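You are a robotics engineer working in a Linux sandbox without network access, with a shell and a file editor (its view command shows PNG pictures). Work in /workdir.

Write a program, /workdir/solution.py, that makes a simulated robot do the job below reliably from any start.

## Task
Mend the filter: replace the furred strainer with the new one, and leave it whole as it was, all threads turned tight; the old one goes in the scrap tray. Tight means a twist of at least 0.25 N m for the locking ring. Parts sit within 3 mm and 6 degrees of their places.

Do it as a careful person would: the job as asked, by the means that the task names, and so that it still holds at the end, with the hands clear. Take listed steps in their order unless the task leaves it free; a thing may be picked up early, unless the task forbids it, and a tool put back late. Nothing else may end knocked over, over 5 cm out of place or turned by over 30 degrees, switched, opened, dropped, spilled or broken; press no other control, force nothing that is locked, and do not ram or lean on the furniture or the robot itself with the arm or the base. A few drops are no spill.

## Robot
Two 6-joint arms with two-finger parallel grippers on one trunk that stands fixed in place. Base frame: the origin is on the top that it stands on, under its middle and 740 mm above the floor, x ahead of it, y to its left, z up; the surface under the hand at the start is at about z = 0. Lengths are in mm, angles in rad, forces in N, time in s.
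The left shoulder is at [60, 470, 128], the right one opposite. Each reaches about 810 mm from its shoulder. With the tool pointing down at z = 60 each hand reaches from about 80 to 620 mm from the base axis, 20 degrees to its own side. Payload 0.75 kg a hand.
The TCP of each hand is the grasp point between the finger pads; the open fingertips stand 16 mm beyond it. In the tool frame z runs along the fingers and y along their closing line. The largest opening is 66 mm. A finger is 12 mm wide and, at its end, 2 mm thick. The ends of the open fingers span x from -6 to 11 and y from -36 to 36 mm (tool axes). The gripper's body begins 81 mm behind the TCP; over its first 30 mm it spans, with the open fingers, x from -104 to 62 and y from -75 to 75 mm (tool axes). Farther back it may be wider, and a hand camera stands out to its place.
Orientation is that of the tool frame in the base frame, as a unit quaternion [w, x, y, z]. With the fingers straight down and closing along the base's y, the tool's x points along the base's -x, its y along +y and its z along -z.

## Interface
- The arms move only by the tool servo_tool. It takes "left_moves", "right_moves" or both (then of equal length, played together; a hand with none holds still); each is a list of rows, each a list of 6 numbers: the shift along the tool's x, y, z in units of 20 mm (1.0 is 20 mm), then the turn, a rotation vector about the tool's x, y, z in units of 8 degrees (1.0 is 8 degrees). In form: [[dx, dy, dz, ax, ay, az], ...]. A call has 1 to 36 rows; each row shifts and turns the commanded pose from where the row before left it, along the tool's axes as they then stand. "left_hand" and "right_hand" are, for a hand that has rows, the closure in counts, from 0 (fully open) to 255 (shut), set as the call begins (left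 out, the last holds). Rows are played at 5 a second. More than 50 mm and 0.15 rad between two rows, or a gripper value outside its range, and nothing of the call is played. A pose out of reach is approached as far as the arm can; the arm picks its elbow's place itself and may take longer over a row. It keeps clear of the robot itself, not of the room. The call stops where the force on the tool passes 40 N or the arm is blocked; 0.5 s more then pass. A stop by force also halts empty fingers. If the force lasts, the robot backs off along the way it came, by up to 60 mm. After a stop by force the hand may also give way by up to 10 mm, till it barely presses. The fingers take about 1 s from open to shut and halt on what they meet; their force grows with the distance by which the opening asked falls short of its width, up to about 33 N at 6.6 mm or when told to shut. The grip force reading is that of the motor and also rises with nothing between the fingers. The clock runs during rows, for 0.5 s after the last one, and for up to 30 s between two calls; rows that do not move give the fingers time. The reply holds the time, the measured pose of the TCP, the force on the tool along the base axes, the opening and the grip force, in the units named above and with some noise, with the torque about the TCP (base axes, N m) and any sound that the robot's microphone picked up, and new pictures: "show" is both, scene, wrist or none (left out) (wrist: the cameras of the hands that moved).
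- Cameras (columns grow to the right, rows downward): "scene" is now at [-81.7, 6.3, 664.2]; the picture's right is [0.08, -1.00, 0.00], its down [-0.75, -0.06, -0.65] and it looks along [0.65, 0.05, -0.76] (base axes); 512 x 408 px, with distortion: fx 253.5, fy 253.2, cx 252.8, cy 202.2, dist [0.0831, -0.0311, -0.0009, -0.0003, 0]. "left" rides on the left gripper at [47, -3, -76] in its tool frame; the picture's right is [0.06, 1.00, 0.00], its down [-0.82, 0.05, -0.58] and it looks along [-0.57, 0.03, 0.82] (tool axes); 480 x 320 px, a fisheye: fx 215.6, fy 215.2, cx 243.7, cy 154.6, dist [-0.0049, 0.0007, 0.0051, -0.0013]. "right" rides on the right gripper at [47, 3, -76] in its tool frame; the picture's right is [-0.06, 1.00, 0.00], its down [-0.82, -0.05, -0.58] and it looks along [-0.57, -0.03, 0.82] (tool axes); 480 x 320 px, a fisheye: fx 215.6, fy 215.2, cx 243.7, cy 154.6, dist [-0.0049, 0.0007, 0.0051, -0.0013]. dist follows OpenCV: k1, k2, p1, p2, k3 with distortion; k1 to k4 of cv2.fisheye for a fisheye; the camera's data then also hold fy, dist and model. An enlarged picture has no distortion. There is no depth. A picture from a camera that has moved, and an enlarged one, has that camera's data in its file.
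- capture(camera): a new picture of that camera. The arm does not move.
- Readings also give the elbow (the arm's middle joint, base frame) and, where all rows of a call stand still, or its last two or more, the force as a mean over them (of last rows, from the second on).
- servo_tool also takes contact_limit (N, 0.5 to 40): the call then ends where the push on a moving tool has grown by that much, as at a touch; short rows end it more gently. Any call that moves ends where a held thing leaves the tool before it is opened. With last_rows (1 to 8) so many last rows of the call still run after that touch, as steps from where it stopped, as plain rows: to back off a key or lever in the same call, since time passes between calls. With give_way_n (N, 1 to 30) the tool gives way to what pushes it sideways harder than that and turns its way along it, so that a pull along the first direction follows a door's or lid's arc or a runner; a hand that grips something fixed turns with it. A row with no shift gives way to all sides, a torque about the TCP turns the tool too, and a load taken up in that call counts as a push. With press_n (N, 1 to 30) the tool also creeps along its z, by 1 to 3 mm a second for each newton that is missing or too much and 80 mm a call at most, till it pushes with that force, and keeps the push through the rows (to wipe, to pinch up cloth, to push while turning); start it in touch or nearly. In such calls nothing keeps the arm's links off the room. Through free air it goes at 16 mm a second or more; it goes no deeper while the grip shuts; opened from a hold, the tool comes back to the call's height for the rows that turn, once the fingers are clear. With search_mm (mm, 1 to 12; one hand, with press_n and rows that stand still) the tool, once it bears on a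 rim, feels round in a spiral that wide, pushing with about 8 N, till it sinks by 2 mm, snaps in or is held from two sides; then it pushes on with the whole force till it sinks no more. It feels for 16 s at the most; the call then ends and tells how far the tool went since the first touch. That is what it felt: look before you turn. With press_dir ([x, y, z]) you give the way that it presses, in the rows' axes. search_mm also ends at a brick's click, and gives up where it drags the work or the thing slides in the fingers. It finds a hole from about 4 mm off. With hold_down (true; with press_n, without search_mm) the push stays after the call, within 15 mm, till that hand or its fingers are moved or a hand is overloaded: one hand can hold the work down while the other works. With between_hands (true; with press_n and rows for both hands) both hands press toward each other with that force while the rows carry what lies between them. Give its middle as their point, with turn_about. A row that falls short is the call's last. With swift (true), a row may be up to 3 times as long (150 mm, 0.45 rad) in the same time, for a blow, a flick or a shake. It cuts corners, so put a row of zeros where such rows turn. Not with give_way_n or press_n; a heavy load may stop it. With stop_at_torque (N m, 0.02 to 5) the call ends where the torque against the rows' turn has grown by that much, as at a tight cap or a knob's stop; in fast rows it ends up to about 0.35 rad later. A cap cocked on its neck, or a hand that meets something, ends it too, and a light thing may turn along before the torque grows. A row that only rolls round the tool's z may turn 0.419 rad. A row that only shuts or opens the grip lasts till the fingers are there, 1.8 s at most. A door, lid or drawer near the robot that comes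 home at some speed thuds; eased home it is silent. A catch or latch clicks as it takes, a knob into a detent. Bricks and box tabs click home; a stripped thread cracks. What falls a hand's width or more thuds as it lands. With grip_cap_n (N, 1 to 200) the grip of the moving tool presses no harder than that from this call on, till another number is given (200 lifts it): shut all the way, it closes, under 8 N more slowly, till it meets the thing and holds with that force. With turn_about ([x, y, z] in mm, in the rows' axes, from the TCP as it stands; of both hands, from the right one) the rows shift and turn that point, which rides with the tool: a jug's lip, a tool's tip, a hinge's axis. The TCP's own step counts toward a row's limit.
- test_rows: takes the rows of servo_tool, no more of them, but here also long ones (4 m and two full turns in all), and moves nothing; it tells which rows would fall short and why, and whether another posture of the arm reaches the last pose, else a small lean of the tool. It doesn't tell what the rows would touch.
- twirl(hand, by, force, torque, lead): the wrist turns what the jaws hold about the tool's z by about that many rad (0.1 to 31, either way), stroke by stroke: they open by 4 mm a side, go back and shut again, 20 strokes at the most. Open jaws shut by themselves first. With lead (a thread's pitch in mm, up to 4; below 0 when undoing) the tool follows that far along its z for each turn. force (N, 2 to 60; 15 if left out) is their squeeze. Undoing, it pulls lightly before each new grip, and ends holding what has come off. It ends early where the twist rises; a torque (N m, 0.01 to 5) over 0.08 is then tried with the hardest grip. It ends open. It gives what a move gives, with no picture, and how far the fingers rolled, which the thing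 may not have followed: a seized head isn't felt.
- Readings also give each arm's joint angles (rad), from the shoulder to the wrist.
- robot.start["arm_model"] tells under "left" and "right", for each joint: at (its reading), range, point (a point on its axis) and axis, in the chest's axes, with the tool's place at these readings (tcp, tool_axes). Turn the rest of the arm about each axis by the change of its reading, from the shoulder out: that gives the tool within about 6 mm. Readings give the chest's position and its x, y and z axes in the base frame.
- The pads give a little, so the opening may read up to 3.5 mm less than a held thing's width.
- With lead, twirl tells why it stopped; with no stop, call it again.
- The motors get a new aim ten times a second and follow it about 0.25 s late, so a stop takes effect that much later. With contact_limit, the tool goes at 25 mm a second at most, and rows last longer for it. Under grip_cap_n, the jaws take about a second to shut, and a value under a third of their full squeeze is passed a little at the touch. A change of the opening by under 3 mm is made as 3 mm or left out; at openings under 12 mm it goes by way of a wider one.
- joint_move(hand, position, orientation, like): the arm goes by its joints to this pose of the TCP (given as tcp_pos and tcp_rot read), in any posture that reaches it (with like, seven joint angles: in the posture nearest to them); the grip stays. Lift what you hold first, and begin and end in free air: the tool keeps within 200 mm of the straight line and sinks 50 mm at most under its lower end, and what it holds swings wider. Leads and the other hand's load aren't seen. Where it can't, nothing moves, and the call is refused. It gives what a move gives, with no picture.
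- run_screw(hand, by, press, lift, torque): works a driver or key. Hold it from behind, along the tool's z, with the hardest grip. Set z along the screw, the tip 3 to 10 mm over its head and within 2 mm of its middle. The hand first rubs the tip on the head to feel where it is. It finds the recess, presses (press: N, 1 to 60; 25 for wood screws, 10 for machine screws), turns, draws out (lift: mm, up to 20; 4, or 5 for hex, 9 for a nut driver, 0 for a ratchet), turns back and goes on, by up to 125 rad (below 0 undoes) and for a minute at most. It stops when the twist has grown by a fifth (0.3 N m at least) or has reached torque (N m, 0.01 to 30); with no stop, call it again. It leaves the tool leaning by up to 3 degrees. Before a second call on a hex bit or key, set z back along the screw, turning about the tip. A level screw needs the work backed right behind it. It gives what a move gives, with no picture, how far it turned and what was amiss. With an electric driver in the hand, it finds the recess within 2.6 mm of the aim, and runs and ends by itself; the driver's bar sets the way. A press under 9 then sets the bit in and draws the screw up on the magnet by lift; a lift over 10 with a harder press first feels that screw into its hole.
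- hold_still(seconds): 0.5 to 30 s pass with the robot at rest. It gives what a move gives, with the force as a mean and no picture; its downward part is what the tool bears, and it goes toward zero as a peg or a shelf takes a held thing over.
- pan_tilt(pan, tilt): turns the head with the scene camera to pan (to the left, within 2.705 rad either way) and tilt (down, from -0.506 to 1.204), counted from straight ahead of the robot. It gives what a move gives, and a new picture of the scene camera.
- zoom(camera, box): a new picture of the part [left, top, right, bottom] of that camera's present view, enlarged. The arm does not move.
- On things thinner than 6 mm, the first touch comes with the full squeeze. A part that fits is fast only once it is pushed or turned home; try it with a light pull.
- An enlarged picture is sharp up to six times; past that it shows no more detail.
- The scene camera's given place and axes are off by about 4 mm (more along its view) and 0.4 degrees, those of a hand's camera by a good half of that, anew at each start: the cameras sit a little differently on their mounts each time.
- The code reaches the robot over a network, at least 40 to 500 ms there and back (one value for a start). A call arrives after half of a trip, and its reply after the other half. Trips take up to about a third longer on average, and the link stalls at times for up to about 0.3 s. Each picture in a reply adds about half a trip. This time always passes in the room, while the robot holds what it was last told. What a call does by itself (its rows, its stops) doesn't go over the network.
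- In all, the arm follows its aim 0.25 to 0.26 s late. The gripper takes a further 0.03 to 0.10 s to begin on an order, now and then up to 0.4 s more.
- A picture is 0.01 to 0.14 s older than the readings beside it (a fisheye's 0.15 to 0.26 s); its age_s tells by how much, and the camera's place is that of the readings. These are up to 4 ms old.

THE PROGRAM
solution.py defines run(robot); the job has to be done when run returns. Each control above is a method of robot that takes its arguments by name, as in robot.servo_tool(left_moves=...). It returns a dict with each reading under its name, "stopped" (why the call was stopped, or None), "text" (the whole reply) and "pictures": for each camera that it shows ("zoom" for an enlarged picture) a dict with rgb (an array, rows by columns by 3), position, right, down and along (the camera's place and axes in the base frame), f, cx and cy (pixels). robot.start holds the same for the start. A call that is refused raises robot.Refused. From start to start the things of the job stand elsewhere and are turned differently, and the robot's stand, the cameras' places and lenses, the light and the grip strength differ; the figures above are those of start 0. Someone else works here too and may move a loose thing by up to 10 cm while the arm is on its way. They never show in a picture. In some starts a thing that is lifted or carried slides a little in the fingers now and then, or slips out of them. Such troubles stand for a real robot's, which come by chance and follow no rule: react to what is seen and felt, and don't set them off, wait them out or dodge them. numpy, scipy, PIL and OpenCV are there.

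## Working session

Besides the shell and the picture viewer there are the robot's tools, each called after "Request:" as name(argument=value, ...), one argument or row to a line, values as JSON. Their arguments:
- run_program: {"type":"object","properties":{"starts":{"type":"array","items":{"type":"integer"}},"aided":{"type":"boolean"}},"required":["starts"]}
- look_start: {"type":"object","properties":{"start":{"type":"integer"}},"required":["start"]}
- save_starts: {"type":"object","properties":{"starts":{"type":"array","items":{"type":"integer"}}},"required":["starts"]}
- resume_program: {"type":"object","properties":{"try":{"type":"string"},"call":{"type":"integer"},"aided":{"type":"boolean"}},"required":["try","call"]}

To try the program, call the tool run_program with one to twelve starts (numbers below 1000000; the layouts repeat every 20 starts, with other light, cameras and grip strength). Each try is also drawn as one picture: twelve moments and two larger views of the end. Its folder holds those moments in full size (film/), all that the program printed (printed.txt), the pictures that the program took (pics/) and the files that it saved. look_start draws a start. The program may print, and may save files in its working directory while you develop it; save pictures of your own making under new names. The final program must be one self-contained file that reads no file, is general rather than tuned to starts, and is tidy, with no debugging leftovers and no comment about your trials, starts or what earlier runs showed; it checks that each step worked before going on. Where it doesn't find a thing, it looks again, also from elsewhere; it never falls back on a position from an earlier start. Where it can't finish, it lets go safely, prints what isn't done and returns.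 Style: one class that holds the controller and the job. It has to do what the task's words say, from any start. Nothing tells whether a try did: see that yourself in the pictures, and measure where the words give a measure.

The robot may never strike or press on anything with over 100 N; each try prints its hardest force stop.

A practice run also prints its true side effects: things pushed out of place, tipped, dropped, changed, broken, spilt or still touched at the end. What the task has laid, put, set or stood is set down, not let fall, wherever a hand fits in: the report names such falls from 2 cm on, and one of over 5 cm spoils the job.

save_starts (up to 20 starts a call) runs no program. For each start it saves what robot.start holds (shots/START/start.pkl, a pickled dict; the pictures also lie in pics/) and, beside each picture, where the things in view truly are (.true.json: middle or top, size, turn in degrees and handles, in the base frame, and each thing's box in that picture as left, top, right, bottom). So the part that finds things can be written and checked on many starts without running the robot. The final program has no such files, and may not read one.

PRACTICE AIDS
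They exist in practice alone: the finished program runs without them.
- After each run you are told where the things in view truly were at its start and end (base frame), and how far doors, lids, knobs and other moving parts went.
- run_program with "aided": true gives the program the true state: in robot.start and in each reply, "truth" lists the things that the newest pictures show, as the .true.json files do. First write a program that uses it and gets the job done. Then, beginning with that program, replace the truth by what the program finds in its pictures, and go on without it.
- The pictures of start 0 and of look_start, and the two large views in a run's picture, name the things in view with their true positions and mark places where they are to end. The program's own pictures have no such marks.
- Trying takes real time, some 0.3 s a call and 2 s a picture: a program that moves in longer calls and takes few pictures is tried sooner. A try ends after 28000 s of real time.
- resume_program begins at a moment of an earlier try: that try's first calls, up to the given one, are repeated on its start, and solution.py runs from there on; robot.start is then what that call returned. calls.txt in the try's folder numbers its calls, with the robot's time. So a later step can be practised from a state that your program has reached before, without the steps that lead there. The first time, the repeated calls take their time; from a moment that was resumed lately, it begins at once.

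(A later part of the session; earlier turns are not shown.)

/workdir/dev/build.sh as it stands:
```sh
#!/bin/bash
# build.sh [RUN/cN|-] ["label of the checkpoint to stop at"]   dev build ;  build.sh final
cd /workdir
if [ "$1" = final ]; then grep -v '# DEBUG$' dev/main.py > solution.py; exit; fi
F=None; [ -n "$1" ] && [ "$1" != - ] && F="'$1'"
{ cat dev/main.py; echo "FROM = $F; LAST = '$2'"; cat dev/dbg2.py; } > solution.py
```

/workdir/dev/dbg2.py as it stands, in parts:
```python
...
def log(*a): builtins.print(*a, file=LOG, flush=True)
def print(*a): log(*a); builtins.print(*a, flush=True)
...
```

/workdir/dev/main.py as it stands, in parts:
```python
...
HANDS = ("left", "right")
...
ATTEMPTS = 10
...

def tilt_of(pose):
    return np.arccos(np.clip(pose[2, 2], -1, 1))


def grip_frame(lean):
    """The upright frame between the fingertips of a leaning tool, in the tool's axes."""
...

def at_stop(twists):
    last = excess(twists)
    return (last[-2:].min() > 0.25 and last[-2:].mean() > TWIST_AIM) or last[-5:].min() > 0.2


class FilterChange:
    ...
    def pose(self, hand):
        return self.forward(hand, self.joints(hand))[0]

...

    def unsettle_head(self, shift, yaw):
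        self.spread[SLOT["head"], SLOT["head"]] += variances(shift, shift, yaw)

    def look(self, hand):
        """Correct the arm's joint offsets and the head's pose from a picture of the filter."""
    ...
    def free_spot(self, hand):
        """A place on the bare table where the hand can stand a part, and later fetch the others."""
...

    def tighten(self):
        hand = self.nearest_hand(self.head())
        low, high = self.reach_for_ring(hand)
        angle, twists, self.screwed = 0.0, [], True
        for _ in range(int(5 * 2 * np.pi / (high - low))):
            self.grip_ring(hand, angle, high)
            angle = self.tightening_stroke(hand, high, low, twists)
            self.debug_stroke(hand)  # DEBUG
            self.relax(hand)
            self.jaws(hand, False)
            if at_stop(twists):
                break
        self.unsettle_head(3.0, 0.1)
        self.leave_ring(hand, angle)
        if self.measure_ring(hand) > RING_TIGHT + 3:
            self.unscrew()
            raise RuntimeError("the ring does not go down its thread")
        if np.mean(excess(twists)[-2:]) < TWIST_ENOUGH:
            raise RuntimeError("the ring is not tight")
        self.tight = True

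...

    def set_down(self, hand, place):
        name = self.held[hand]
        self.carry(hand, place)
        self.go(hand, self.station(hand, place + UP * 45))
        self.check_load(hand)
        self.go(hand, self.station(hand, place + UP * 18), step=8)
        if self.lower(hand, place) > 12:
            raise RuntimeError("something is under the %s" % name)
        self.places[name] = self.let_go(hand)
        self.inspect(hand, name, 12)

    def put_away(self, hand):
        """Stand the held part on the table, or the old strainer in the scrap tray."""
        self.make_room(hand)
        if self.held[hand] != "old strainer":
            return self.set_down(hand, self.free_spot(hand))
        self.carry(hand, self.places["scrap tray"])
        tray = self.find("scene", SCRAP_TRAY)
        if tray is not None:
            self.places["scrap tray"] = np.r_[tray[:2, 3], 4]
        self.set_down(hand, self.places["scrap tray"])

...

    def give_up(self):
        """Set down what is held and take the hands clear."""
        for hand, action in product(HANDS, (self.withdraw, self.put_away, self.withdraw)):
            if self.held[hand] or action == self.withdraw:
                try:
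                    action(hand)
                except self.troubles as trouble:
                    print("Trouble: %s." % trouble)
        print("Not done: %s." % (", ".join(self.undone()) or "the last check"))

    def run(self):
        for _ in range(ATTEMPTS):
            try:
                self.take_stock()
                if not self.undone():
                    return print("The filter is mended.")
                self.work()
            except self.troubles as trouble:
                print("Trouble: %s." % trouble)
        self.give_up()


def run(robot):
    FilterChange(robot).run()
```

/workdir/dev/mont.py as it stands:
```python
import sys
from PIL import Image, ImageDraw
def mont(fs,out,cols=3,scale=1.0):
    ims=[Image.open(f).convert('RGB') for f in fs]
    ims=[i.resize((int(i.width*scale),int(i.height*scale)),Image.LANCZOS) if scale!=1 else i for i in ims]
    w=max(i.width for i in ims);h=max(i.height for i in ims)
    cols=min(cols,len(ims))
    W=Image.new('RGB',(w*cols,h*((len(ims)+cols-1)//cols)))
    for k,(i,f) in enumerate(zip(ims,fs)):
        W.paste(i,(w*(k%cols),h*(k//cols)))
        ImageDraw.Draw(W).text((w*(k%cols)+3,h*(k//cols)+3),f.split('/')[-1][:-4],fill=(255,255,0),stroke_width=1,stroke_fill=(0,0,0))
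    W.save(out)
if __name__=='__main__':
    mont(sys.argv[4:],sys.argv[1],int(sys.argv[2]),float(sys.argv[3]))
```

```bash
cd /workdir; grep -n -B14 -A26 "STOPPED" runs/042_start81/log.txt | cut -c1-190
```

```text
101-[122]   surprise 1.3 
102-      head [373.56  -7.5 ] yaw 98.2 err off [-4.33  8.61 -6.27 -8.58 45.   -2.63]
103-[124] sight right blue [-0.46  0.36 -0.32  0.06  0.04 -0.05] [0.11 0.12 0.3  0.11 0.1  0.12] 0.88 n 1 dbg/124_25.jpg
104-[124]   surprise 0.34 
105-      head [373.48  -7.62] yaw 98.2 err off [-4.09  8.25 -6.44 -8.74 44.23 -2.97]
106-[126] sight right blue [ 0.28  0.49 -0.31  0.04 -0.02 -0.  ] [0.1  0.11 0.25 0.11 0.1  0.11] 0.93 n 1 dbg/126_26.jpg
107-[126]   surprise 0.29 
108-      head [373.39  -7.71] yaw 98.2 err off [-4.62  7.79 -6.6  -9.4  44.66 -3.18]
109-[127] settle 1 [-0.09 -0.42  0.53] 
110-[128] take bowl 39.0 [-0.2 -0.8  5.4] 
111-[129] lift 4 [ 0.06 -0.11  3.44] [ 2.8  5.2 -1.2] 
112-[130] lift 10 [-0.2  -0.88  6.66] [-0.7 -1.5 -4.2] 
113-[131] lift 16 [ 1.5   1.59 17.72] [-0.2  0.3 -2.9] 
114-[132] lift 23 [ 1.18  1.07 25.23] [-0.5  0.8 -2.8] 
115:[133] STOPPED servo_tool stopped in row 5 (right hand): the held thing left the tool; the commanded pose is now the measured one
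116-[133] TEXT servo_tool ['stopped in row 5 (right hand): the held thing left the tool; the commanded pose is now the measured one']
117-Trouble: stopped in row 5 (right hand): the held thing left the tool; the commanded pose is now the measured one.
118-CHECKPOINT c3 call 133 clock 244.9 real 513 ===== stock
119-[143] sight scene blue [-3.2  -5.55 -5.54  0.38  0.11  6.64] [0.1  0.62 0.86 0.23 0.28 0.17] 0.97 n 1 dbg/143_27.jpg
120-      part filter [375.64 -13.04  -5.54] tilt [0.37 0.14]
121-[144] sight scene blue [-0.38  0.19 -0.2  -0.46 -0.13 -0.  ] [0.23 0.91 1.04 1.46 1.19 0.06] 0.95 n 1 dbg/144_28.jpg
122-      part cap [376.33 -13.12 122.25] tilt [-0.07 -0.05]
123-[145] sight scene dark [-0.43 -0.15 -0.34 -0.68  0.49  0.  ] [0.18 0.77 1.14 0.47 0.18 0.06] 0.88 n 1 dbg/145_29.jpg
124-      part bowl [376.2  -13.31  48.12] tilt [-0.38  0.53]
125-[147] sight scene red [-6.22 -2.53 -9.51  0.07 -0.72 -0.63] [0.7  0.19 0.92 0.28 0.21 0.17] 0.96 n 1 dbg/147_30.jpg
126-      part scrap tray [ 326.71 -259.7    -9.51] tilt [ 0.7  -0.18]
127-[149] sight scene white [-3.45 -2.3  -0.66 -0.01 -0.02  2.32] [1.95 0.91 3.34 0.23 0.32 5.46] 1.0 n 1 dbg/149_31.jpg
128-      part new strainer [276.55 167.7   -0.66] tilt [-0.02  0.01]
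129-STOCK ['old strainer', 'cap', 'bowl'] {'scrap tray': array([ 326.71, -259.7 ,    4.  ]), 'new strainer': array([276.55, 167.7 ,   2.  ])} {'left': None, 'right': None}
130-CHECKPOINT c4 call 149 clock 256.9 real 532 ===== remove bowl
131-[151] sight right blue [ 6.19  0.87  0.41 -0.03 -0.07 -0.29] [0.11 0.12 0.31 0.12 0.12 0.15] 0.96 n 1 dbg/151_32.jpg
132-[151]   surprise 0.98 
133-      head [373.82  -7.44] yaw 98.1 err off [-4.69  8.08 -6.08 -9.72 44.97 -3.36]
134-[153] sight right blue [-0.99  0.02 -0.32 -0.03  0.13  0.07] [0.11 0.12 0.31 0.13 0.11 0.12] 0.88 n 1 dbg/153_33.jpg
135-[153]   surprise 1.06 
136-      head [373.71  -7.69] yaw 98.1 err off [-4.67  7.75 -6.28 -8.39 44.17 -2.21]
137-[155] sight right blue [ 0.28  0.42 -0.06 -0.02 -0.01  0.07] [0.1  0.11 0.25 0.12 0.11 0.12] 0.92 n 1 dbg/155_34.jpg
138-[155]   surprise 0.23 
139-      head [373.64  -7.81] yaw 98.1 err off [-5.58  7.75 -6.53 -8.38 44.69 -1.98]
140-[156] settle 1 [-0.49  0.18  0.45] 
141-[157] take bowl 38.7 [0.1 0.  4.7] 
```

View /workdir/runs/042_start81/film.png

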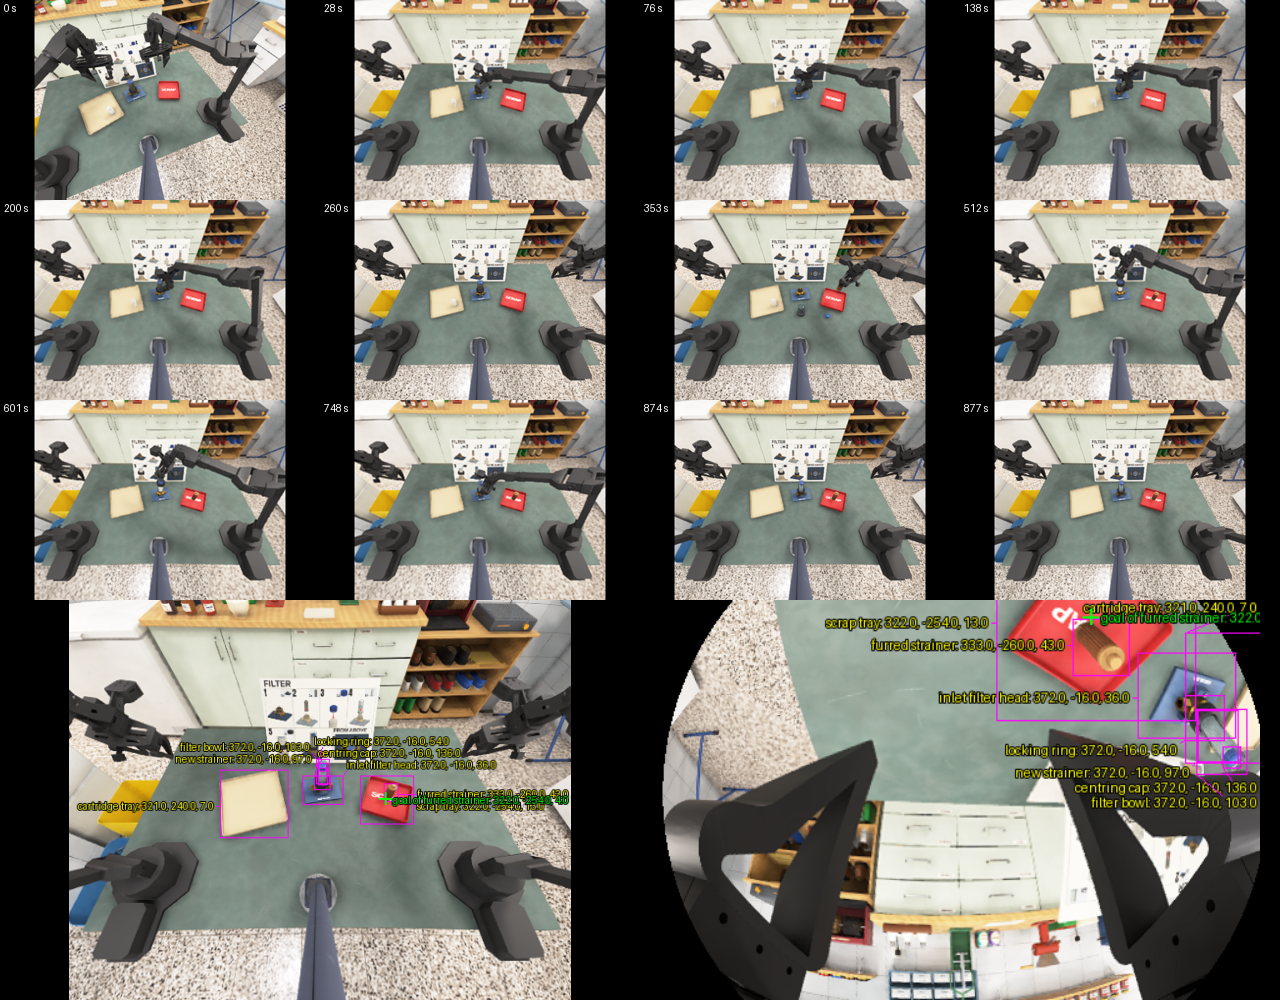

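```bash
cd /workdir; grep -l "left the tool\|slipped" runs/*/printed.txt; grep -h "Trouble" runs/03[2-9]*/printed.txt runs/04*/printed.txt | cut -c1-110 | sort | uniq -c
python3 - <<'E'
import glob,re,numpy as np
np.set_printoptions(precision=2,suppress=True,linewidth=200)
from collections import defaultdict
R=defaultdict(list); S=defaultdict(list); sur=[]; hold=defaultdict(list)
for f in sorted(glob.glob('runs/042_start*/log.txt')):
    label='';seq=[];last=''
    for l in open(f):
        if l.startswith('CHECKPOINT'): label=l.split('=====')[1].strip()
        m=re.match(r'\[(\d+)\] sight (\w+) (\w+) \[(.*?)\] \[(.*?)\] ([\d.]+) n (\d+)',l)
        if m: S[(m[2]=='scene',m[3])].append((float(m[6]),f[9:16],int(m[1])))
        if 'surprise' in l: sur.append((float(l.split()[2]),f[9:16],l.split()[0]))
        if l.strip().startswith('part'): last=l.split('[')[0].strip()
        if l.strip().startswith('hold'): hold[last].append([float(x) for x in re.findall(r'-?\d+\.?\d*',l)])
        if '] lower' in l:
            seq.append([float(x) for x in re.findall(r'-?\d+\.?\d*',l)[1:]])
        elif seq:
            s=np.array(seq); R[label].append(np.r_[s[-1,0],s[-1,0]+s[-1,3],s[-1,6],np.linalg.norm(s[:,4:7],axis=1).max(),len(s)]); seq=[]
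for k,v in R.items():
    v=np.array(v); print(k,len(v),*[(n,np.quantile(c,[0,.5,1])) for n,c in zip(('point z','Fz','Fmax','steps'),v.T[1:])])
for k,v in S.items(): v.sort(); print(k,len(v),'med',v[len(v)//2][0],v[:5])
print(sorted(sur)[::-1][:8])
for k,v in hold.items(): v=np.array(v); print(k,len(v),'x',np.quantile(v[:,0],[0,.5,1]),'z',np.quantile(v[:,2],[0,.05,.5,.95,1]))
E
```

```text
runs/034_start1/printed.txt
runs/042_start81/printed.txt
      1 Trouble: stopped in row 1 (left hand): the force on the tool passed its limit at 40 N (the readings are from a
      1 Trouble: stopped in row 5 (right hand): the held thing left the tool; the commanded pose is now the measured o
      2 Trouble: the bowl is stuck.
      1 Trouble: the cap is not where it was.
      1 Trouble: the filter is not where it was.
      1 Trouble: the new strainer is not seated.
      1 Trouble: the new strainer is not to be seen.
      9 Trouble: the new strainer is not where it was.
      1 Trouble: the right arm was stopped: stopped in row 6 (right hand): the held thing left the tool; the commanded
     36 Trouble: x.
unscrew 12 ('point z', array([61.59, 65.27, 72.71])) ('Fz', array([ 5.6,  6.8, 15. ])) ('Fmax', array([ 6.38,  9.2 , 21.08])) ('steps', array([2., 5., 7.]))
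remove bowl 12 ('point z', array([-1.5 , -0.41,  2.99])) ('Fz', array([5.6, 6.7, 9.2])) ('Fmax', array([5.77, 7.01, 9.76])) ('steps', array([ 7.,  8., 10.]))
remove cap 12 ('point z', array([-1.56,  0.41,  0.96])) ('Fz', array([ 6.4 ,  9.35, 16.3 ])) ('Fmax', array([ 6.47,  9.48, 16.82])) ('steps', array([7., 8., 9.]))
remove old strainer 12 ('point z', array([0.33, 3.41, 6.4 ])) ('Fz', array([ 5.9,  7.9, 10.9])) ('Fmax', array([ 6.08,  8.17, 11.23])) ('steps', array([ 7.,  9., 10.]))
install new strainer 12 ('point z', array([57.13, 58.17, 60.86])) ('Fz', array([ 6.1,  8.2, 11.9])) ('Fmax', array([ 6.31,  8.46, 12.67])) ('steps', array([ 7.,  9., 10.]))
install cap 12 ('point z', array([127.59, 128.38, 129.3 ])) ('Fz', array([ 6.1,  7.7, 10.4])) ('Fmax', array([ 7.31,  7.94, 10.51])) ('steps', array([6., 7., 8.]))
install bowl 14 ('point z', array([51.75, 53.81, 62.07])) ('Fz', array([ 5.7 ,  8.45, 11.8 ])) ('Fmax', array([ 7.13,  8.85, 11.88])) ('steps', array([40., 43., 44.]))
(True, 'blue') 26 med 0.94 [(0.89, 'start80', 9), (0.89, 'start80', 527), (0.89, 'start82', 9), (0.89, 'start82', 534), (0.9, 'start76', 9)]
(True, 'red') 37 med 0.94 [(0.74, 'start82', 11), (0.74, 'start82', 217), (0.74, 'start82', 536), (0.79, 'start78', 11), (0.85, 'start76', 216)]
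(True, 'white') 13 med 1.0 [(1.0, 'start74', 13), (1.0, 'start75', 13), (1.0, 'start76', 13), (1.0, 'start77', 13), (1.0, 'start78', 13)]
(False, 'blue') 778 med 0.99 [(0.59, 'start75', 24), (0.72, 'start75', 21), (0.74, 'start82', 32), (0.75, 'start82', 40), (0.75, 'start84', 33)]
(False, 'dark') 184 med 0.84 [(0.65, 'start78', 318), (0.67, 'start78', 391), (0.68, 'start83', 328), (0.71, 'start79', 336), (0.73, 'start81', 428)]
(False, 'rust') 72 med 1.0 [(0.91, 'start82', 211), (0.94, 'start75', 227), (0.94, 'start75', 237), (0.97, 'start74', 205), (0.97, 'start76', 210)]
(False, 'white') 96 med 0.97 [(0.85, 'start85', 259), (0.86, 'start76', 255), (0.88, 'start75', 272), (0.88, 'start75', 275), (0.88, 'start83', 265)]
(True, 'rust') 12 med 1.0 [(0.62, 'start78', 536), (0.91, 'start76', 549), (0.91, 'start82', 538), (0.93, 'start75', 550), (0.96, 'start74', 534)]
(True, 'dark') 1 med 0.88 [(0.88, 'start81', 145)]
[(17.85, 'start85', '[106]'), (17.3, 'start77', '[97]'), (16.19, 'start79', '[100]'), (15.68, 'start79', '[17]'), (15.61, 'start83', '[132]'), (14.15, 'start75', '[24]'), (14.12, 'start79', '[112]'), (13.04, 'start83', '[134]')]
part bowl 100 x [-4.84  0.65  3.15] z [53.32 54.46 57.13 59.38 60.83]
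part cap 96 x [-2.37 -0.21  1.39] z [ 8.06  8.26 12.64 13.73 14.9 ]
part old strainer 60 x [-1.78 -0.79  1.27] z [45.65 45.7  48.8  51.73 51.81]
part new strainer 48 x [-3.06 -0.53  1.43] z [46.38 46.51 49.04 50.3  50.36]
```

```bash
cd /workdir; sed -n 1,32p runs/042_start75/log.txt | cut -c1-170; tail -12 runs/042_start78/log.txt | cut -c1-170; python3 dev/mont.py /tmp/m.png 3 0.6 runs/042_start75/dbg/021_*.jpg runs/042_start75/dbg/024_*.jpg runs/042_start75/dbg/025_*.jpg runs/042_start78/dbg/536_*.jpg runs/042_start78/dbg/318_*.jpg runs/042_start82/dbg/011_*.jpg
```

```text
CHECKPOINT c0 call 0 clock 0.0 real 0 ===== stock
[9] sight scene blue [-4.73  9.58 -4.19  0.33 -0.11  1.22] [0.13 0.4  0.87 0.3  0.33 0.16] 0.93 n 1 dbg/009_1.jpg
      part filter [209.76  16.97  -4.19] tilt [ 0.31 -0.17]
[11] sight scene red [ -7.43  -3.86 -10.67   0.69   0.05   1.4 ] [0.34 0.56 0.99 0.25 0.33 0.15] 0.97 n 1 dbg/011_2.jpg
      part scrap tray [ 264.08 -197.31  -10.67] tilt [0.7  0.08]
[13] sight scene white [-4.46 -2.57 -1.29  0.03 -0.1   2.6 ] [1.86 1.3  3.47 0.25 0.3  3.44] 1.0 n 1 dbg/013_3.jpg
      part new strainer [247.54 235.43  -1.29] tilt [-0.1  -0.03]
STOCK ['old strainer', 'cap', 'bowl'] {'scrap tray': array([ 264.08, -197.31,    4.  ]), 'new strainer': array([247.54, 235.43,   2.  ])} {'left': None, 'right': None}
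CHECKPOINT c1 call 13 clock 13.8 real 21 ===== unscrew
[15] mount left [ 1.07  3.51  0.82  0.01 -0.    0.03] 1.0 dbg/015_4.jpg
[17] sight left blue [-10.84  22.18  -2.43   2.53   0.45  -0.84] [0.48 0.24 0.94 0.38 0.51 0.25] 0.89 n 2 dbg/017_5.jpg
[17]   surprise 1.85 
      head [210.11  14.27] yaw 81.4 err off [-13.97  -7.42   7.27 -44.59 -12.26   3.51]
[19] sight left blue [ 3.62 -3.46 -2.39  0.26  0.01  0.35] [0.25 0.21 0.68 0.31 0.43 0.19] 0.86 n 2 dbg/019_6.jpg
[19]   surprise 11.15 
      head [205.54  15.76] yaw 81.9 err off [ 15.49 -15.03   9.12 -62.07  -8.26  41.7 ]
[21] sight left blue [ 1.29 -3.94  2.44 -0.38  0.58  0.5 ] [0.28 0.15 0.4  0.24 0.34 0.17] 0.72 n 1 dbg/021_7.jpg
[21]   surprise 11.42 
      head [202.64  17.29] yaw 82.3 err off [ 32.88 -10.96   5.83 -74.08   2.99  65.12]
[24] sight left blue [ 5.37  0.77 -1.68 -0.57 -0.39  0.65] [0.43 0.18 0.58 0.2  0.23 0.21] 0.59 n 1 dbg/024_8.jpg
[24]   surprise 14.15 
[25] sight left blue [ 5.98  0.8   1.12 -0.24  0.13  1.06] [0.15 0.16 0.48 0.23 0.31 0.25] 0.99 n 1 dbg/025_9.jpg
[25]   surprise 0.24 
      head [201.76  23.68] yaw 83.3 err off [ 33.1   -8.1    5.5  -72.88   4.87  65.99]
[27] sight left blue [-0.51  1.17 -1.68  0.38  0.38 -0.59] [0.14 0.16 0.29 0.14 0.14 0.19] 0.96 n 1 dbg/027_10.jpg
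[27]   surprise 3.3 
      head [203.37  22.82] yaw 82.7 err off [ 31.25  -4.    -5.26 -74.77  14.97  57.54]
[29] sight left blue [-0.62  0.61  0.89 -0.12  0.05 -0.2 ] [0.26 0.15 0.27 0.13 0.12 0.18] 0.91 n 1 dbg/029_11.jpg
[29]   surprise 1.76 
      head [203.27  22.72] yaw 82.7 err off [ 29.43  -2.44  -4.96 -73.89  14.76  58.74]
[31] settle 2 [-0.11  1.01  0.37] 
[34] sight left blue [ 0.92 -0.74 -0.64  0.06 -0.04 -0.22] [0.22 0.12 0.3  0.14 0.19 0.21] 0.9 n 1 dbg/034_12.jpg
      head [370.09  43.84] yaw 116.2 err off [-9.66 -0.68 -0.89 -4.55 34.01 35.96]
[523] sight left dark [ 0.2  -0.23 -0.43  0.5  -0.    0.  ] [0.22 0.29 0.46 0.92 0.81 0.06] 0.86 n 1 dbg/523_101.jpg
      part ring [370.28  43.61  44.57] tilt [-0.  -0.5]
CHECKPOINT c9 call 523 clock 673.2 real 1410 ===== stock
[532] sight scene blue [-7.1  -2.05 -8.84  0.26 -0.11  0.77] [0.24 0.67 0.98 0.23 0.27 0.17] 0.97 n 1 dbg/532_102.jpg
      part filter [374.82  44.4   -8.84] tilt [0.28 0.02]
[534] sight scene red [-10.13   1.51 -13.14  -0.06  -0.55   4.37] [0.65 0.61 1.13 0.26 0.23 0.16] 0.96 n 1 dbg/534_103.jpg
      part scrap tray [ 382.85 -189.84  -13.14] tilt [ 0.2  -0.52]
[536] sight scene rust [-2.04  0.09 -0.27  0.01 -0.   -2.37] [2.89 1.16 3.85 0.31 0.39 3.68] 0.62 n 1 dbg/536_104.jpg
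      part old strainer [ 389.96 -189.91   -0.27] tilt [-0.   -0.01]
STOCK ['new strainer', 'cap', 'bowl'] {'scrap tray': array([ 382.85, -189.84,    4.  ]), 'old strainer': array([ 389.96, -189.91,    2.  ])} {'left': None, 'right': None}
The filter is mended.
```

View /tmp/m.png

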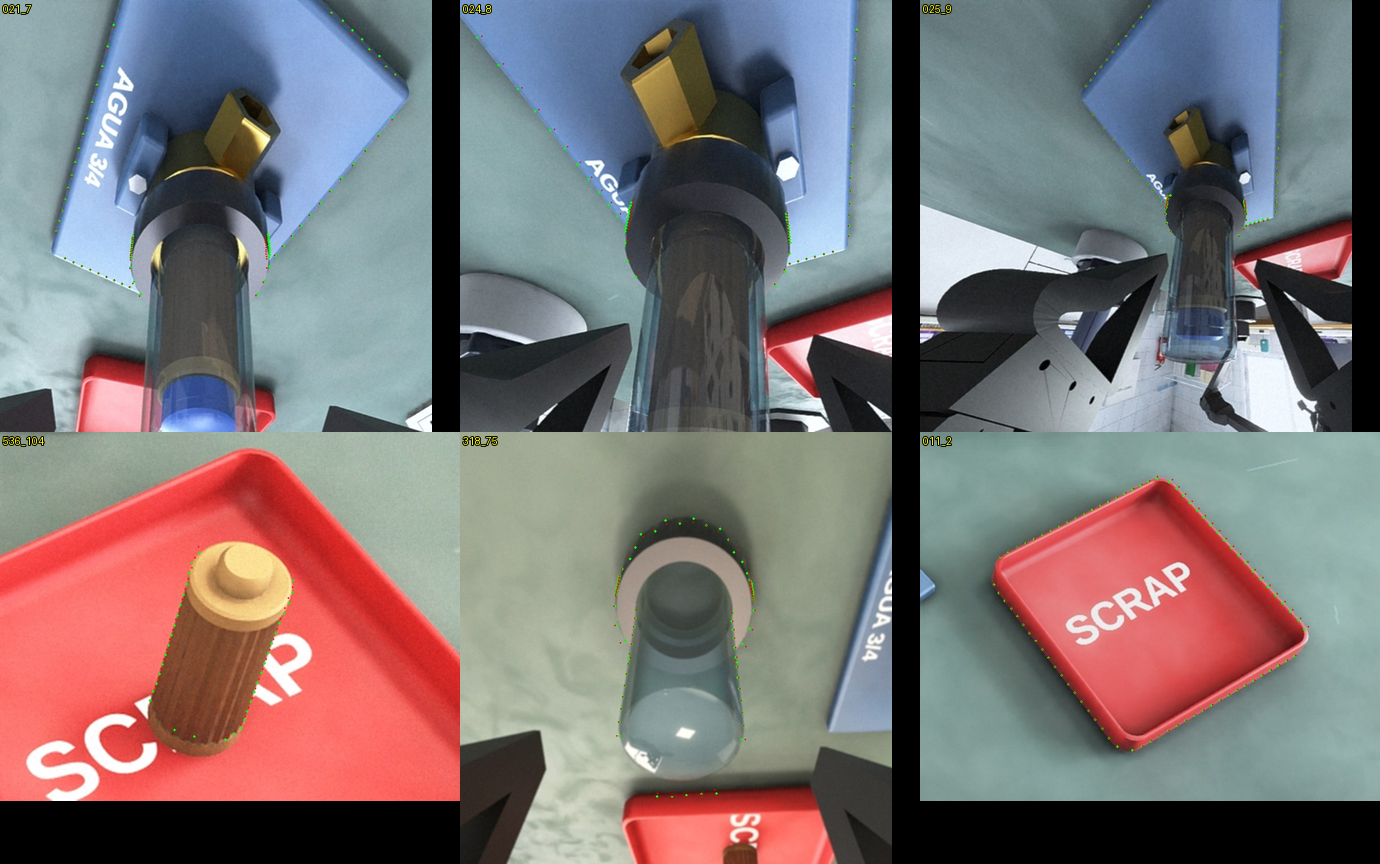

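```bash
cd /workdir; dev/build.sh final; wc -l solution.py; grep -n -i "debug\|print(\|open(\|pickle\|truth" solution.py; awk 'length>120{print FILENAME": "FNR}' solution.py; python3 -m pyflakes solution.py 2>&1 | head; python3 - <<'E'
import ast,re
src=open('/workdir/solution.py').read(); t=ast.parse(src)
names=[n.name for n in ast.walk(t) if isinstance(n,ast.FunctionDef)]
for n in t.body:
    if isinstance(n,ast.Assign):
        names+=[x.id for x in ast.walk(n.targets[0]) if isinstance(x,ast.Name)]
for n in names:
    if len(re.findall(r'\b'+n+r'\b',src))<2: print('unused',n)
for f in ast.walk(t):
    if isinstance(f,ast.FunctionDef):
        st={x.id for x in ast.walk(f) if isinstance(x,ast.Name) and isinstance(x.ctx,ast.Store)}|{a.arg for a in f.args.args}
        ld={x.id for x in ast.walk(f) if isinstance(x,ast.Name) and isinstance(x.ctx,ast.Load)}
        u=st-ld-{'_'}
        if u: print(f.name,'unused',u)
E
grep -n "#" solution.py
```

```text
1119 solution.py
1103:                    print("Trouble: %s." % trouble)
1104:        print("Not done: %s." % (", ".join(self.undone()) or "the last check"))
1111:                    return print("The filter is mended.")
1114:                print("Trouble: %s." % trouble)
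python3.13: No module named pyflakes
unused tilt_of
unused __init__
20:# The joints that move, and how far friction typically keeps each behind its aim.
24:# What is estimated along the way: each arm's joint offsets, and x, y and yaw of the filter's head.
27:# A shut finger in the tool's axes: where it grips, its edges (from, to, outward) and its hull.
39:# A shape is a list of upright pieces: cylinders (size is the radius) or boxes (half the sides).
40:# A piece without a tint only hides what lies behind it.
51:# grip: where it is held; width: the opening there; seat: its height on the head; entry: the
52:# height from which it is guided by what is under it; tier: how many parts go on before it.
60:# The bowl is in the way of a grip from above, so a leaning hand swings round the ring's axis.
62:# The ring's height when tight and when off its thread, and how far it hangs below a lifted bowl.
373:    # ---- kinematics ----
440:    # ---- motion ----
608:    # ---- vision ----
793:    # ---- the ring ----
926:    # ---- the parts ----
1047:    # ---- the job ----
```

```bash
cd /workdir; python3 - <<'E'
s=open('dev/main.py').read()
def rep(a,b):
    global s
    assert s.count(a)==1,a
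    s=s.replace(a,b)
rep('''def tilt_of(pose):
    return np.arccos(np.clip(pose[2, 2], -1, 1))


''','')
rep('''                    return print("The filter is mended.")
''','''                    print("The filter is mended.")
                    return
''')
rep('''        if self.held[hand] != "old strainer":
            return self.set_down(hand, self.free_spot(hand))
''','''        if self.held[hand] != "old strainer":
            self.set_down(hand, self.free_spot(hand))
            return
''')
rep('''    def give_up(self):
        """Set down what is held and take the hands clear."""
        for hand, action in product(HANDS, (self.withdraw, self.put_away, self.withdraw)):
            if self.held[hand] or action == self.withdraw:
''','''    def give_up(self):
        """Set down what is held, take the hands clear and tell what is left."""
        for hand, action in product(HANDS, (self.withdraw, self.put_away, self.withdraw)):
            if self.held[hand] or action == self.withdraw:
''')
rep('''    def run(self):
        for _ in range(ATTEMPTS):
''','''    def run(self):
        """Work until a fresh look shows nothing left to do; after any trouble, begin with a fresh look."""
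        for _ in range(ATTEMPTS):
''')
rep('''    def unsettle_head(self, shift, yaw):
''','''    def unsettle_head(self, shift, yaw):
        """Allow for the head having shifted on the table."""
''')
rep('''    def tighten(self):
''','''    def tighten(self):
        """Run the ring down its thread until the twist rises, and check that it got there."""
''')
rep('''    def set_down(self, hand, place):
''','''    def set_down(self, hand, place):
        """Lower the held part until it stands at the place, let go and check that it stays."""
''')
rep('''def at_stop(twists):
''','''def at_stop(twists):
    """Whether the ring has met its stop: the last twists are high, or have stayed raised for long."""
''')
open('dev/main.py','w').write(s)
E
cp dev/main.py dev/main_043.py; dev/build.sh final; python3 -c "import sys; sys.dont_write_bytecode=True; sys.path.insert(0,'/workdir'); import solution; print('ok')"; awk 'length>120' solution.py; grep -c DEBUG solution.py; md5sum solution.py
```

```text
ok
0
ba3ef85ff402a84f59045fbfadccef1b  solution.py
```

Request:
run_program(
  starts=[86,87,88,89,90,91,92,93,94,95,96,97],
)

```text
start 86: the program ran to its end; ended at 689 s after 522 calls; force stops 0; side effects: none; picture: runs/043_start86/film.png
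truly, at the start (base frame, mm): inlet filter head middle [272.0, -14.0, 36.0], turned -104.0 degrees; new strainer middle [252.0, 274.0, 43.0], turned -99.0 degrees; centring cap middle [272.0, -14.0, 136.0], turned -104.0 degrees; filter bowl middle [272.0, -14.0, 103.0], turned -104.0 degrees; locking ring middle [272.0, -14.0, 54.0], turned -104.0 degrees; furred strainer middle [272.0, -14.0, 97.0], turned -104.0 degrees; scrap top [337.0, -236.0, 4.0], turned -90.0 degrees; scrap tray middle [337.0, -236.0, 13.0], turned -90.0 degrees; filter leaflet middle [610.0, 48.0, 133.0], turned -90.0 degrees; cartridge tray middle [320.0, 319.0, 7.0], turned -99.0 degrees
truly, at the end (base frame, mm): inlet filter head middle [267.0, -22.0, 36.0], turned -103.0 degrees; new strainer middle [267.0, -22.0, 97.0], turned -98.0 degrees; centring cap middle [267.0, -22.0, 136.0], turned -68.0 degrees; filter bowl middle [267.0, -21.0, 103.0], turned -59.0 degrees; locking ring middle [267.0, -22.0, 54.0], turned 156.0 degrees; furred strainer middle [350.0, -230.0, 43.0], turned -123.0 degrees; scrap top [337.0, -236.0, 4.0], turned -90.0 degrees; cartridge tray middle [320.0, 319.0, 7.0], turned -99.0 degrees; scrap tray middle [337.0, -236.0, 13.0], turned -90.0 degrees
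The filter is mended.

start 87: the program ran to its end; ended at 688 s after 542 calls; force stops 0; side effects: none; picture: runs/043_start87/film.png
truly, at the start (base frame, mm): inlet filter head middle [294.0, -57.0, 36.0], turned -60.0 degrees; new strainer middle [252.0, 110.0, 43.0], turned -89.0 degrees; centring cap middle [294.0, -57.0, 136.0], turned -60.0 degrees; filter bowl middle [294.0, -57.0, 103.0], turned -60.0 degrees; locking ring middle [294.0, -57.0, 54.0], turned -60.0 degrees; furred strainer middle [294.0, -57.0, 97.0], turned -60.0 degrees; scrap top [383.0, -345.0, 4.0], turned -116.0 degrees; cartridge tray middle [311.0, 165.0, 7.0], turned -89.0 degrees; scrap tray middle [383.0, -345.0, 13.0], turned -116.0 degrees; filter leaflet middle [605.0, -60.0, 133.0], turned -90.0 degrees
truly, at the end (base frame, mm): inlet filter head middle [287.0, -69.0, 36.0], turned -63.0 degrees; new strainer middle [287.0, -69.0, 97.0], turned -97.0 degrees; centring cap middle [287.0, -69.0, 136.0], turned -64.0 degrees; filter bowl middle [288.0, -69.0, 103.0], turned -42.0 degrees; locking ring middle [287.0, -69.0, 54.0], turned -41.0 degrees; furred strainer middle [379.0, -355.0, 43.0], turned -107.0 degrees; scrap top [383.0, -345.0, 4.0], turned -116.0 degrees; scrap tray middle [383.0, -345.0, 13.0], turned -116.0 degrees; cartridge tray middle [311.0, 165.0, 7.0], turned -89.0 degrees
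The filter is mended.

start 88: the program ran to its end; ended at 738 s after 566 calls; force stops 0; side effects: none; picture: runs/043_start88/film.png
truly, at the start (base frame, mm): inlet filter head middle [157.0, -46.0, 36.0], turned -63.0 degrees; new strainer middle [190.0, 232.0, 43.0], turned -103.0 degrees; centring cap middle [157.0, -46.0, 136.0], turned -63.0 degrees; filter bowl middle [157.0, -46.0, 103.0], turned -63.0 degrees; locking ring middle [157.0, -46.0, 54.0], turned -63.0 degrees; furred strainer middle [157.0, -46.0, 97.0], turned -63.0 degrees; scrap top [326.0, -255.0, 4.0], turned -85.0 degrees; scrap tray middle [326.0, -255.0, 13.0], turned -85.0 degrees; cartridge tray middle [261.0, 272.0, 7.0], turned -103.0 degrees; filter leaflet middle [556.0, -6.0, 133.0], turned -89.0 degrees
truly, at the end (base frame, mm): inlet filter head middle [150.0, -71.0, 36.0], turned -66.0 degrees; new strainer middle [150.0, -71.0, 97.0], turned -124.0 degrees; centring cap middle [151.0, -71.0, 136.0], turned -83.0 degrees; filter bowl middle [150.0, -71.0, 103.0], turned -68.0 degrees; locking ring middle [150.0, -71.0, 54.0], turned -27.0 degrees; furred strainer middle [332.0, -259.0, 43.0], turned -103.0 degrees; scrap top [326.0, -255.0, 4.0], turned -85.0 degrees; scrap tray middle [326.0, -255.0, 13.0], turned -85.0 degrees; cartridge tray middle [261.0, 272.0, 7.0], turned -103.0 degrees
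Trouble: the cap is not where it was.
The filter is mended.

start 89: the program ran to its end; ended at 752 s after 547 calls; force stops 0; side effects: none; picture: runs/043_start89/film.png
truly, at the start (base frame, mm): inlet filter head middle [195.0, 42.0, 36.0], turned -48.0 degrees; new strainer middle [301.0, 267.0, 43.0], turned -91.0 degrees; centring cap middle [195.0, 42.0, 136.0], turned -48.0 degrees; filter bowl middle [195.0, 42.0, 103.0], turned -48.0 degrees; locking ring middle [195.0, 42.0, 54.0], turned -48.0 degrees; furred strainer middle [195.0, 42.0, 97.0], turned -48.0 degrees; scrap top [349.0, -160.0, 4.0], turned -79.0 degrees; scrap tray middle [349.0, -160.0, 13.0], turned -79.0 degrees; cartridge tray middle [361.0, 322.0, 7.0], turned -91.0 degrees; filter leaflet middle [605.0, 90.0, 133.0], turned -90.0 degrees
truly, at the end (base frame, mm): inlet filter head middle [194.0, 57.0, 36.0], turned -47.0 degrees; new strainer middle [194.0, 57.0, 97.0], turned -122.0 degrees; centring cap middle [194.0, 57.0, 136.0], turned -52.0 degrees; filter bowl middle [194.0, 57.0, 103.0], turned -34.0 degrees; locking ring middle [194.0, 57.0, 55.0], turned -19.0 degrees; furred strainer middle [354.0, -152.0, 43.0], turned -77.0 degrees; scrap top [349.0, -160.0, 4.0], turned -79.0 degrees; cartridge tray middle [361.0, 322.0, 7.0], turned -91.0 degrees; scrap tray middle [349.0, -160.0, 13.0], turned -79.0 degrees
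The filter is mended.

start 90: the program ran to its end; ended at 725 s after 532 calls; force stops 0; side effects: none; picture: runs/043_start90/film.png
truly, at the start (base frame, mm): inlet filter head middle [235.0, -56.0, 36.0], turned -91.0 degrees; new strainer middle [202.0, 255.0, 43.0], turned -116.0 degrees; centring cap middle [235.0, -56.0, 136.0], turned -91.0 degrees; filter bowl middle [235.0, -56.0, 103.0], turned -91.0 degrees; locking ring middle [235.0, -56.0, 54.0], turned -91.0 degrees; furred strainer middle [235.0, -56.0, 97.0], turned -91.0 degrees; scrap top [288.0, -253.0, 4.0], turned -107.0 degrees; scrap tray middle [288.0, -253.0, 13.0], turned -107.0 degrees; cartridge tray middle [280.0, 278.0, 7.0], turned -116.0 degrees; filter leaflet middle [555.0, -10.0, 133.0], turned -90.0 degrees
truly, at the end (base frame, mm): inlet filter head middle [226.0, -70.0, 36.0], turned -93.0 degrees; new strainer middle [226.0, -70.0, 97.0], turned -135.0 degrees; centring cap middle [226.0, -70.0, 136.0], turned -64.0 degrees; filter bowl middle [226.0, -69.0, 103.0], turned -55.0 degrees; locking ring middle [226.0, -70.0, 54.0], turned -88.0 degrees; furred strainer middle [292.0, -258.0, 43.0], turned -85.0 degrees; scrap top [288.0, -253.0, 4.0], turned -107.0 degrees; cartridge tray middle [280.0, 278.0, 7.0], turned -116.0 degrees; scrap tray middle [288.0, -253.0, 13.0], turned -107.0 degrees
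The filter is mended.

start 91: the program ran to its end; ended at 743 s after 555 calls; force stops 0; side effects: none; picture: runs/043_start91/film.png
truly, at the start (base frame, mm): inlet filter head middle [345.0, 63.0, 36.0], turned -6.0 degrees; new strainer middle [256.0, 295.0, 43.0], turned -95.0 degrees; centring cap middle [345.0, 63.0, 136.0], turned -6.0 degrees; filter bowl middle [345.0, 63.0, 103.0], turned -6.0 degrees; locking ring middle [345.0, 63.0, 54.0], turned -6.0 degrees; furred strainer middle [345.0, 63.0, 97.0], turned -6.0 degrees; scrap top [320.0, -181.0, 4.0], turned -60.0 degrees; scrap tray middle [320.0, -181.0, 13.0], turned -60.0 degrees; cartridge tray middle [321.0, 345.0, 7.0], turned -95.0 degrees; filter leaflet middle [606.0, 107.0, 133.0], turned -91.0 degrees
truly, at the end (base frame, mm): inlet filter head middle [336.0, 75.0, 36.0], turned -8.0 degrees; new strainer middle [336.0, 75.0, 97.0], turned -108.0 degrees; centring cap middle [337.0, 75.0, 136.0], turned 10.0 degrees; filter bowl middle [337.0, 75.0, 103.0], turned -9.0 degrees; locking ring middle [336.0, 75.0, 55.0], turned 38.0 degrees; furred strainer middle [325.0, -181.0, 43.0], turned -24.0 degrees; scrap top [320.0, -181.0, 4.0], turned -60.0 degrees; cartridge tray middle [321.0, 345.0, 7.0], turned -95.0 degrees; scrap tray middle [320.0, -181.0, 13.0], turned -60.0 degrees
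Trouble: the cap is not where it was.
The filter is mended.

start 92: the program ran to its end; ended at 860 s after 515 calls; force stops 0; side effects: none; picture: runs/043_start92/film.png
truly, at the start (base frame, mm): inlet filter head middle [208.0, -27.0, 36.0], turned -45.0 degrees; new strainer middle [230.0, 222.0, 43.0], turned -90.0 degrees; centring cap middle [208.0, -27.0, 136.0], turned -45.0 degrees; filter bowl middle [208.0, -27.0, 103.0], turned -45.0 degrees; locking ring middle [208.0, -27.0, 54.0], turned -45.0 degrees; furred strainer middle [208.0, -27.0, 97.0], turned -45.0 degrees; scrap top [320.0, -288.0, 4.0], turned -118.0 degrees; scrap tray middle [320.0, -288.0, 13.0], turned -118.0 degrees; filter leaflet middle [555.0, -15.0, 133.0], turned -89.0 degrees; cartridge tray middle [290.0, 277.0, 7.0], turned -90.0 degrees
truly, at the end (base frame, mm): inlet filter head middle [204.0, -42.0, 36.0], turned -48.0 degrees; new strainer middle [204.0, -42.0, 97.0], turned -109.0 degrees; centring cap middle [-20.0, -79.0, 8.0], turned -25.0 degrees; filter bowl middle [318.0, -130.0, 49.0], turned -60.0 degrees; locking ring middle [317.0, -129.0, 10.0], turned -38.0 degrees; furred strainer middle [320.0, -299.0, 43.0], turned -82.0 degrees; scrap top [321.0, -288.0, 4.0], turned -118.0 degrees; cartridge tray middle [290.0, 277.0, 7.0], turned -90.0 degrees; scrap tray middle [321.0, -288.0, 13.0], turned -118.0 degrees
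Trouble: the cap is not where it was.
Trouble: the fingers missed the cap.
Trouble: the cap is not where it was.
Trouble: the cap is not where it was.
Trouble: the cap is not where it was.
Trouble: the cap is not where it was.
Trouble: the cap is not where it was.
Trouble: the cap is not where it was.
Trouble: the cap is not where it was.
Trouble: the cap is not where it was.
Not done: fit the cap, fit the bowl, tighten the ring.

start 93: the program ran to its end; ended at 723 s after 557 calls; force stops 0; side effects: none; picture: runs/043_start93/film.png
truly, at the start (base frame, mm): inlet filter head middle [299.0, 115.0, 36.0], turned -49.0 degrees; new strainer middle [276.0, 304.0, 43.0], turned -78.0 degrees; centring cap middle [299.0, 115.0, 136.0], turned -49.0 degrees; filter bowl middle [299.0, 115.0, 103.0], turned -49.0 degrees; locking ring middle [299.0, 115.0, 54.0], turned -49.0 degrees; furred strainer middle [299.0, 115.0, 97.0], turned -49.0 degrees; scrap top [319.0, -147.0, 4.0], turned -95.0 degrees; cartridge tray middle [323.0, 371.0, 7.0], turned -78.0 degrees; filter leaflet middle [605.0, 90.0, 133.0], turned -90.0 degrees
truly, at the end (base frame, mm): inlet filter head middle [292.0, 130.0, 36.0], turned -51.0 degrees; new strainer middle [292.0, 130.0, 97.0], turned -102.0 degrees; centring cap middle [292.0, 130.0, 136.0], turned -48.0 degrees; filter bowl middle [292.0, 130.0, 103.0], turned -41.0 degrees; locking ring middle [292.0, 130.0, 54.0], turned -1.0 degrees; furred strainer middle [323.0, -144.0, 43.0], turned -64.0 degrees; scrap top [319.0, -147.0, 4.0], turned -95.0 degrees; cartridge tray middle [323.0, 371.0, 7.0], turned -78.0 degrees; scrap tray middle [319.0, -147.0, 13.0], turned -95.0 degrees
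Trouble: stopped in row 8 (left hand): the held thing left the tool; the commanded pose is now the measured one.
The filter is mended.

start 94: the program ran to its end; ended at 669 s after 521 calls; force stops 0; side effects: none; picture: runs/043_start94/film.png
truly, at the start (base frame, mm): inlet filter head middle [273.0, -125.0, 36.0], turned -112.0 degrees; new strainer middle [284.0, 88.0, 43.0], turned -68.0 degrees; centring cap middle [273.0, -125.0, 136.0], turned -112.0 degrees; filter bowl middle [273.0, -125.0, 103.0], turned -112.0 degrees; locking ring middle [273.0, -125.0, 54.0], turned -112.0 degrees; furred strainer middle [273.0, -125.0, 97.0], turned -112.0 degrees; scrap top [327.0, -321.0, 4.0], turned -79.0 degrees; scrap tray middle [327.0, -321.0, 13.0], turned -79.0 degrees; cartridge tray middle [319.0, 162.0, 7.0], turned -68.0 degrees
truly, at the end (base frame, mm): inlet filter head middle [266.0, -139.0, 36.0], turned -114.0 degrees; new strainer middle [266.0, -139.0, 97.0], turned -74.0 degrees; centring cap middle [266.0, -138.0, 136.0], turned -69.0 degrees; filter bowl middle [266.0, -139.0, 103.0], turned -66.0 degrees; locking ring middle [266.0, -139.0, 54.0], turned -55.0 degrees; furred strainer middle [329.0, -338.0, 43.0], turned -125.0 degrees; scrap top [327.0, -321.0, 4.0], turned -79.0 degrees; scrap tray middle [327.0, -321.0, 13.0], turned -79.0 degrees; cartridge tray middle [319.0, 162.0, 7.0], turned -68.0 degrees
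The filter is mended.

start 95: the program ran to its end; ended at 783 s after 546 calls; force stops 0; side effects: none; picture: runs/043_start95/film.png
truly, at the start (base frame, mm): inlet filter head middle [206.0, 20.0, 36.0], turned -98.0 degrees; new strainer middle [243.0, 238.0, 43.0], turned -82.0 degrees; centring cap middle [206.0, 20.0, 136.0], turned -98.0 degrees; filter bowl middle [206.0, 20.0, 103.0], turned -98.0 degrees; locking ring middle [206.0, 20.0, 54.0], turned -98.0 degrees; furred strainer middle [206.0, 20.0, 97.0], turned -98.0 degrees; scrap top [257.0, -192.0, 4.0], turned -87.0 degrees; scrap tray middle [257.0, -192.0, 13.0], turned -87.0 degrees; cartridge tray middle [294.0, 301.0, 7.0], turned -82.0 degrees; filter leaflet middle [555.0, 111.0, 133.0], turned -90.0 degrees
truly, at the end (base frame, mm): inlet filter head middle [202.0, 34.0, 36.0], turned -98.0 degrees; new strainer middle [202.0, 34.0, 97.0], turned -97.0 degrees; centring cap middle [202.0, 34.0, 136.0], turned -99.0 degrees; filter bowl middle [202.0, 33.0, 103.0], turned -103.0 degrees; locking ring middle [202.0, 34.0, 54.0], turned -57.0 degrees; furred strainer middle [265.0, -191.0, 43.0], turned -119.0 degrees; scrap top [257.0, -192.0, 4.0], turned -87.0 degrees; cartridge tray middle [294.0, 301.0, 7.0], turned -82.0 degrees; scrap tray middle [257.0, -192.0, 13.0], turned -87.0 degrees; filter leaflet middle [555.0, 111.0, 133.0], turned -90.0 degrees
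The filter is mended.

start 96: the program ran to its end; ended at 717 s after 520 calls; force stops 0; side effects: none; picture: runs/043_start96/film.png
truly, at the start (base frame, mm): inlet filter head middle [253.0, 40.0, 36.0], turned -36.0 degrees; new strainer middle [301.0, 225.0, 43.0], turned -77.0 degrees; centring cap middle [253.0, 40.0, 136.0], turned -36.0 degrees; filter bowl middle [253.0, 40.0, 103.0], turned -36.0 degrees; locking ring middle [253.0, 40.0, 54.0], turned -36.0 degrees; furred strainer middle [253.0, 40.0, 97.0], turned -36.0 degrees; scrap top [312.0, -198.0, 4.0], turned -85.0 degrees; cartridge tray middle [347.0, 292.0, 7.0], turned -77.0 degrees; scrap tray middle [312.0, -198.0, 13.0], turned -85.0 degrees; filter leaflet middle [605.0, 40.0, 133.0], turned -90.0 degrees
truly, at the end (base frame, mm): inlet filter head middle [248.0, 55.0, 36.0], turned -39.0 degrees; new strainer middle [248.0, 55.0, 97.0], turned -96.0 degrees; centring cap middle [248.0, 55.0, 136.0], turned -39.0 degrees; filter bowl middle [248.0, 55.0, 103.0], turned -41.0 degrees; locking ring middle [248.0, 55.0, 54.0], turned 24.0 degrees; furred strainer middle [321.0, -195.0, 43.0], turned -63.0 degrees; scrap top [312.0, -198.0, 4.0], turned -85.0 degrees; cartridge tray middle [347.0, 292.0, 7.0], turned -77.0 degrees; scrap tray middle [312.0, -198.0, 13.0], turned -85.0 degrees
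The filter is mended.

start 97: the program ran to its end; ended at 788 s after 553 calls; force stops 0; side effects: none; picture: runs/043_start97/film.png
truly, at the start (base frame, mm): inlet filter head middle [209.0, 41.0, 36.0], turned -78.0 degrees; new strainer middle [254.0, 271.0, 43.0], turned -100.0 degrees; centring cap middle [209.0, 41.0, 136.0], turned -78.0 degrees; filter bowl middle [209.0, 41.0, 103.0], turned -78.0 degrees; locking ring middle [209.0, 41.0, 54.0], turned -78.0 degrees; furred strainer middle [209.0, 41.0, 97.0], turned -78.0 degrees; scrap top [351.0, -245.0, 4.0], turned -116.0 degrees; cartridge tray middle [322.0, 315.0, 7.0], turned -100.0 degrees; scrap tray middle [351.0, -245.0, 13.0], turned -116.0 degrees; filter leaflet middle [605.0, 40.0, 133.0], turned -90.0 degrees
truly, at the end (base frame, mm): inlet filter head middle [205.0, 55.0, 36.0], turned -77.0 degrees; new strainer middle [205.0, 55.0, 97.0], turned -125.0 degrees; centring cap middle [205.0, 55.0, 136.0], turned -80.0 degrees; filter bowl middle [205.0, 55.0, 103.0], turned -67.0 degrees; locking ring middle [205.0, 55.0, 54.0], turned -82.0 degrees; furred strainer middle [355.0, -238.0, 43.0], turned -121.0 degrees; scrap top [351.0, -245.0, 4.0], turned -116.0 degrees; cartridge tray middle [322.0, 315.0, 7.0], turned -100.0 degrees; scrap tray middle [351.0, -245.0, 13.0], turned -116.0 degrees
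The filter is mended.
```

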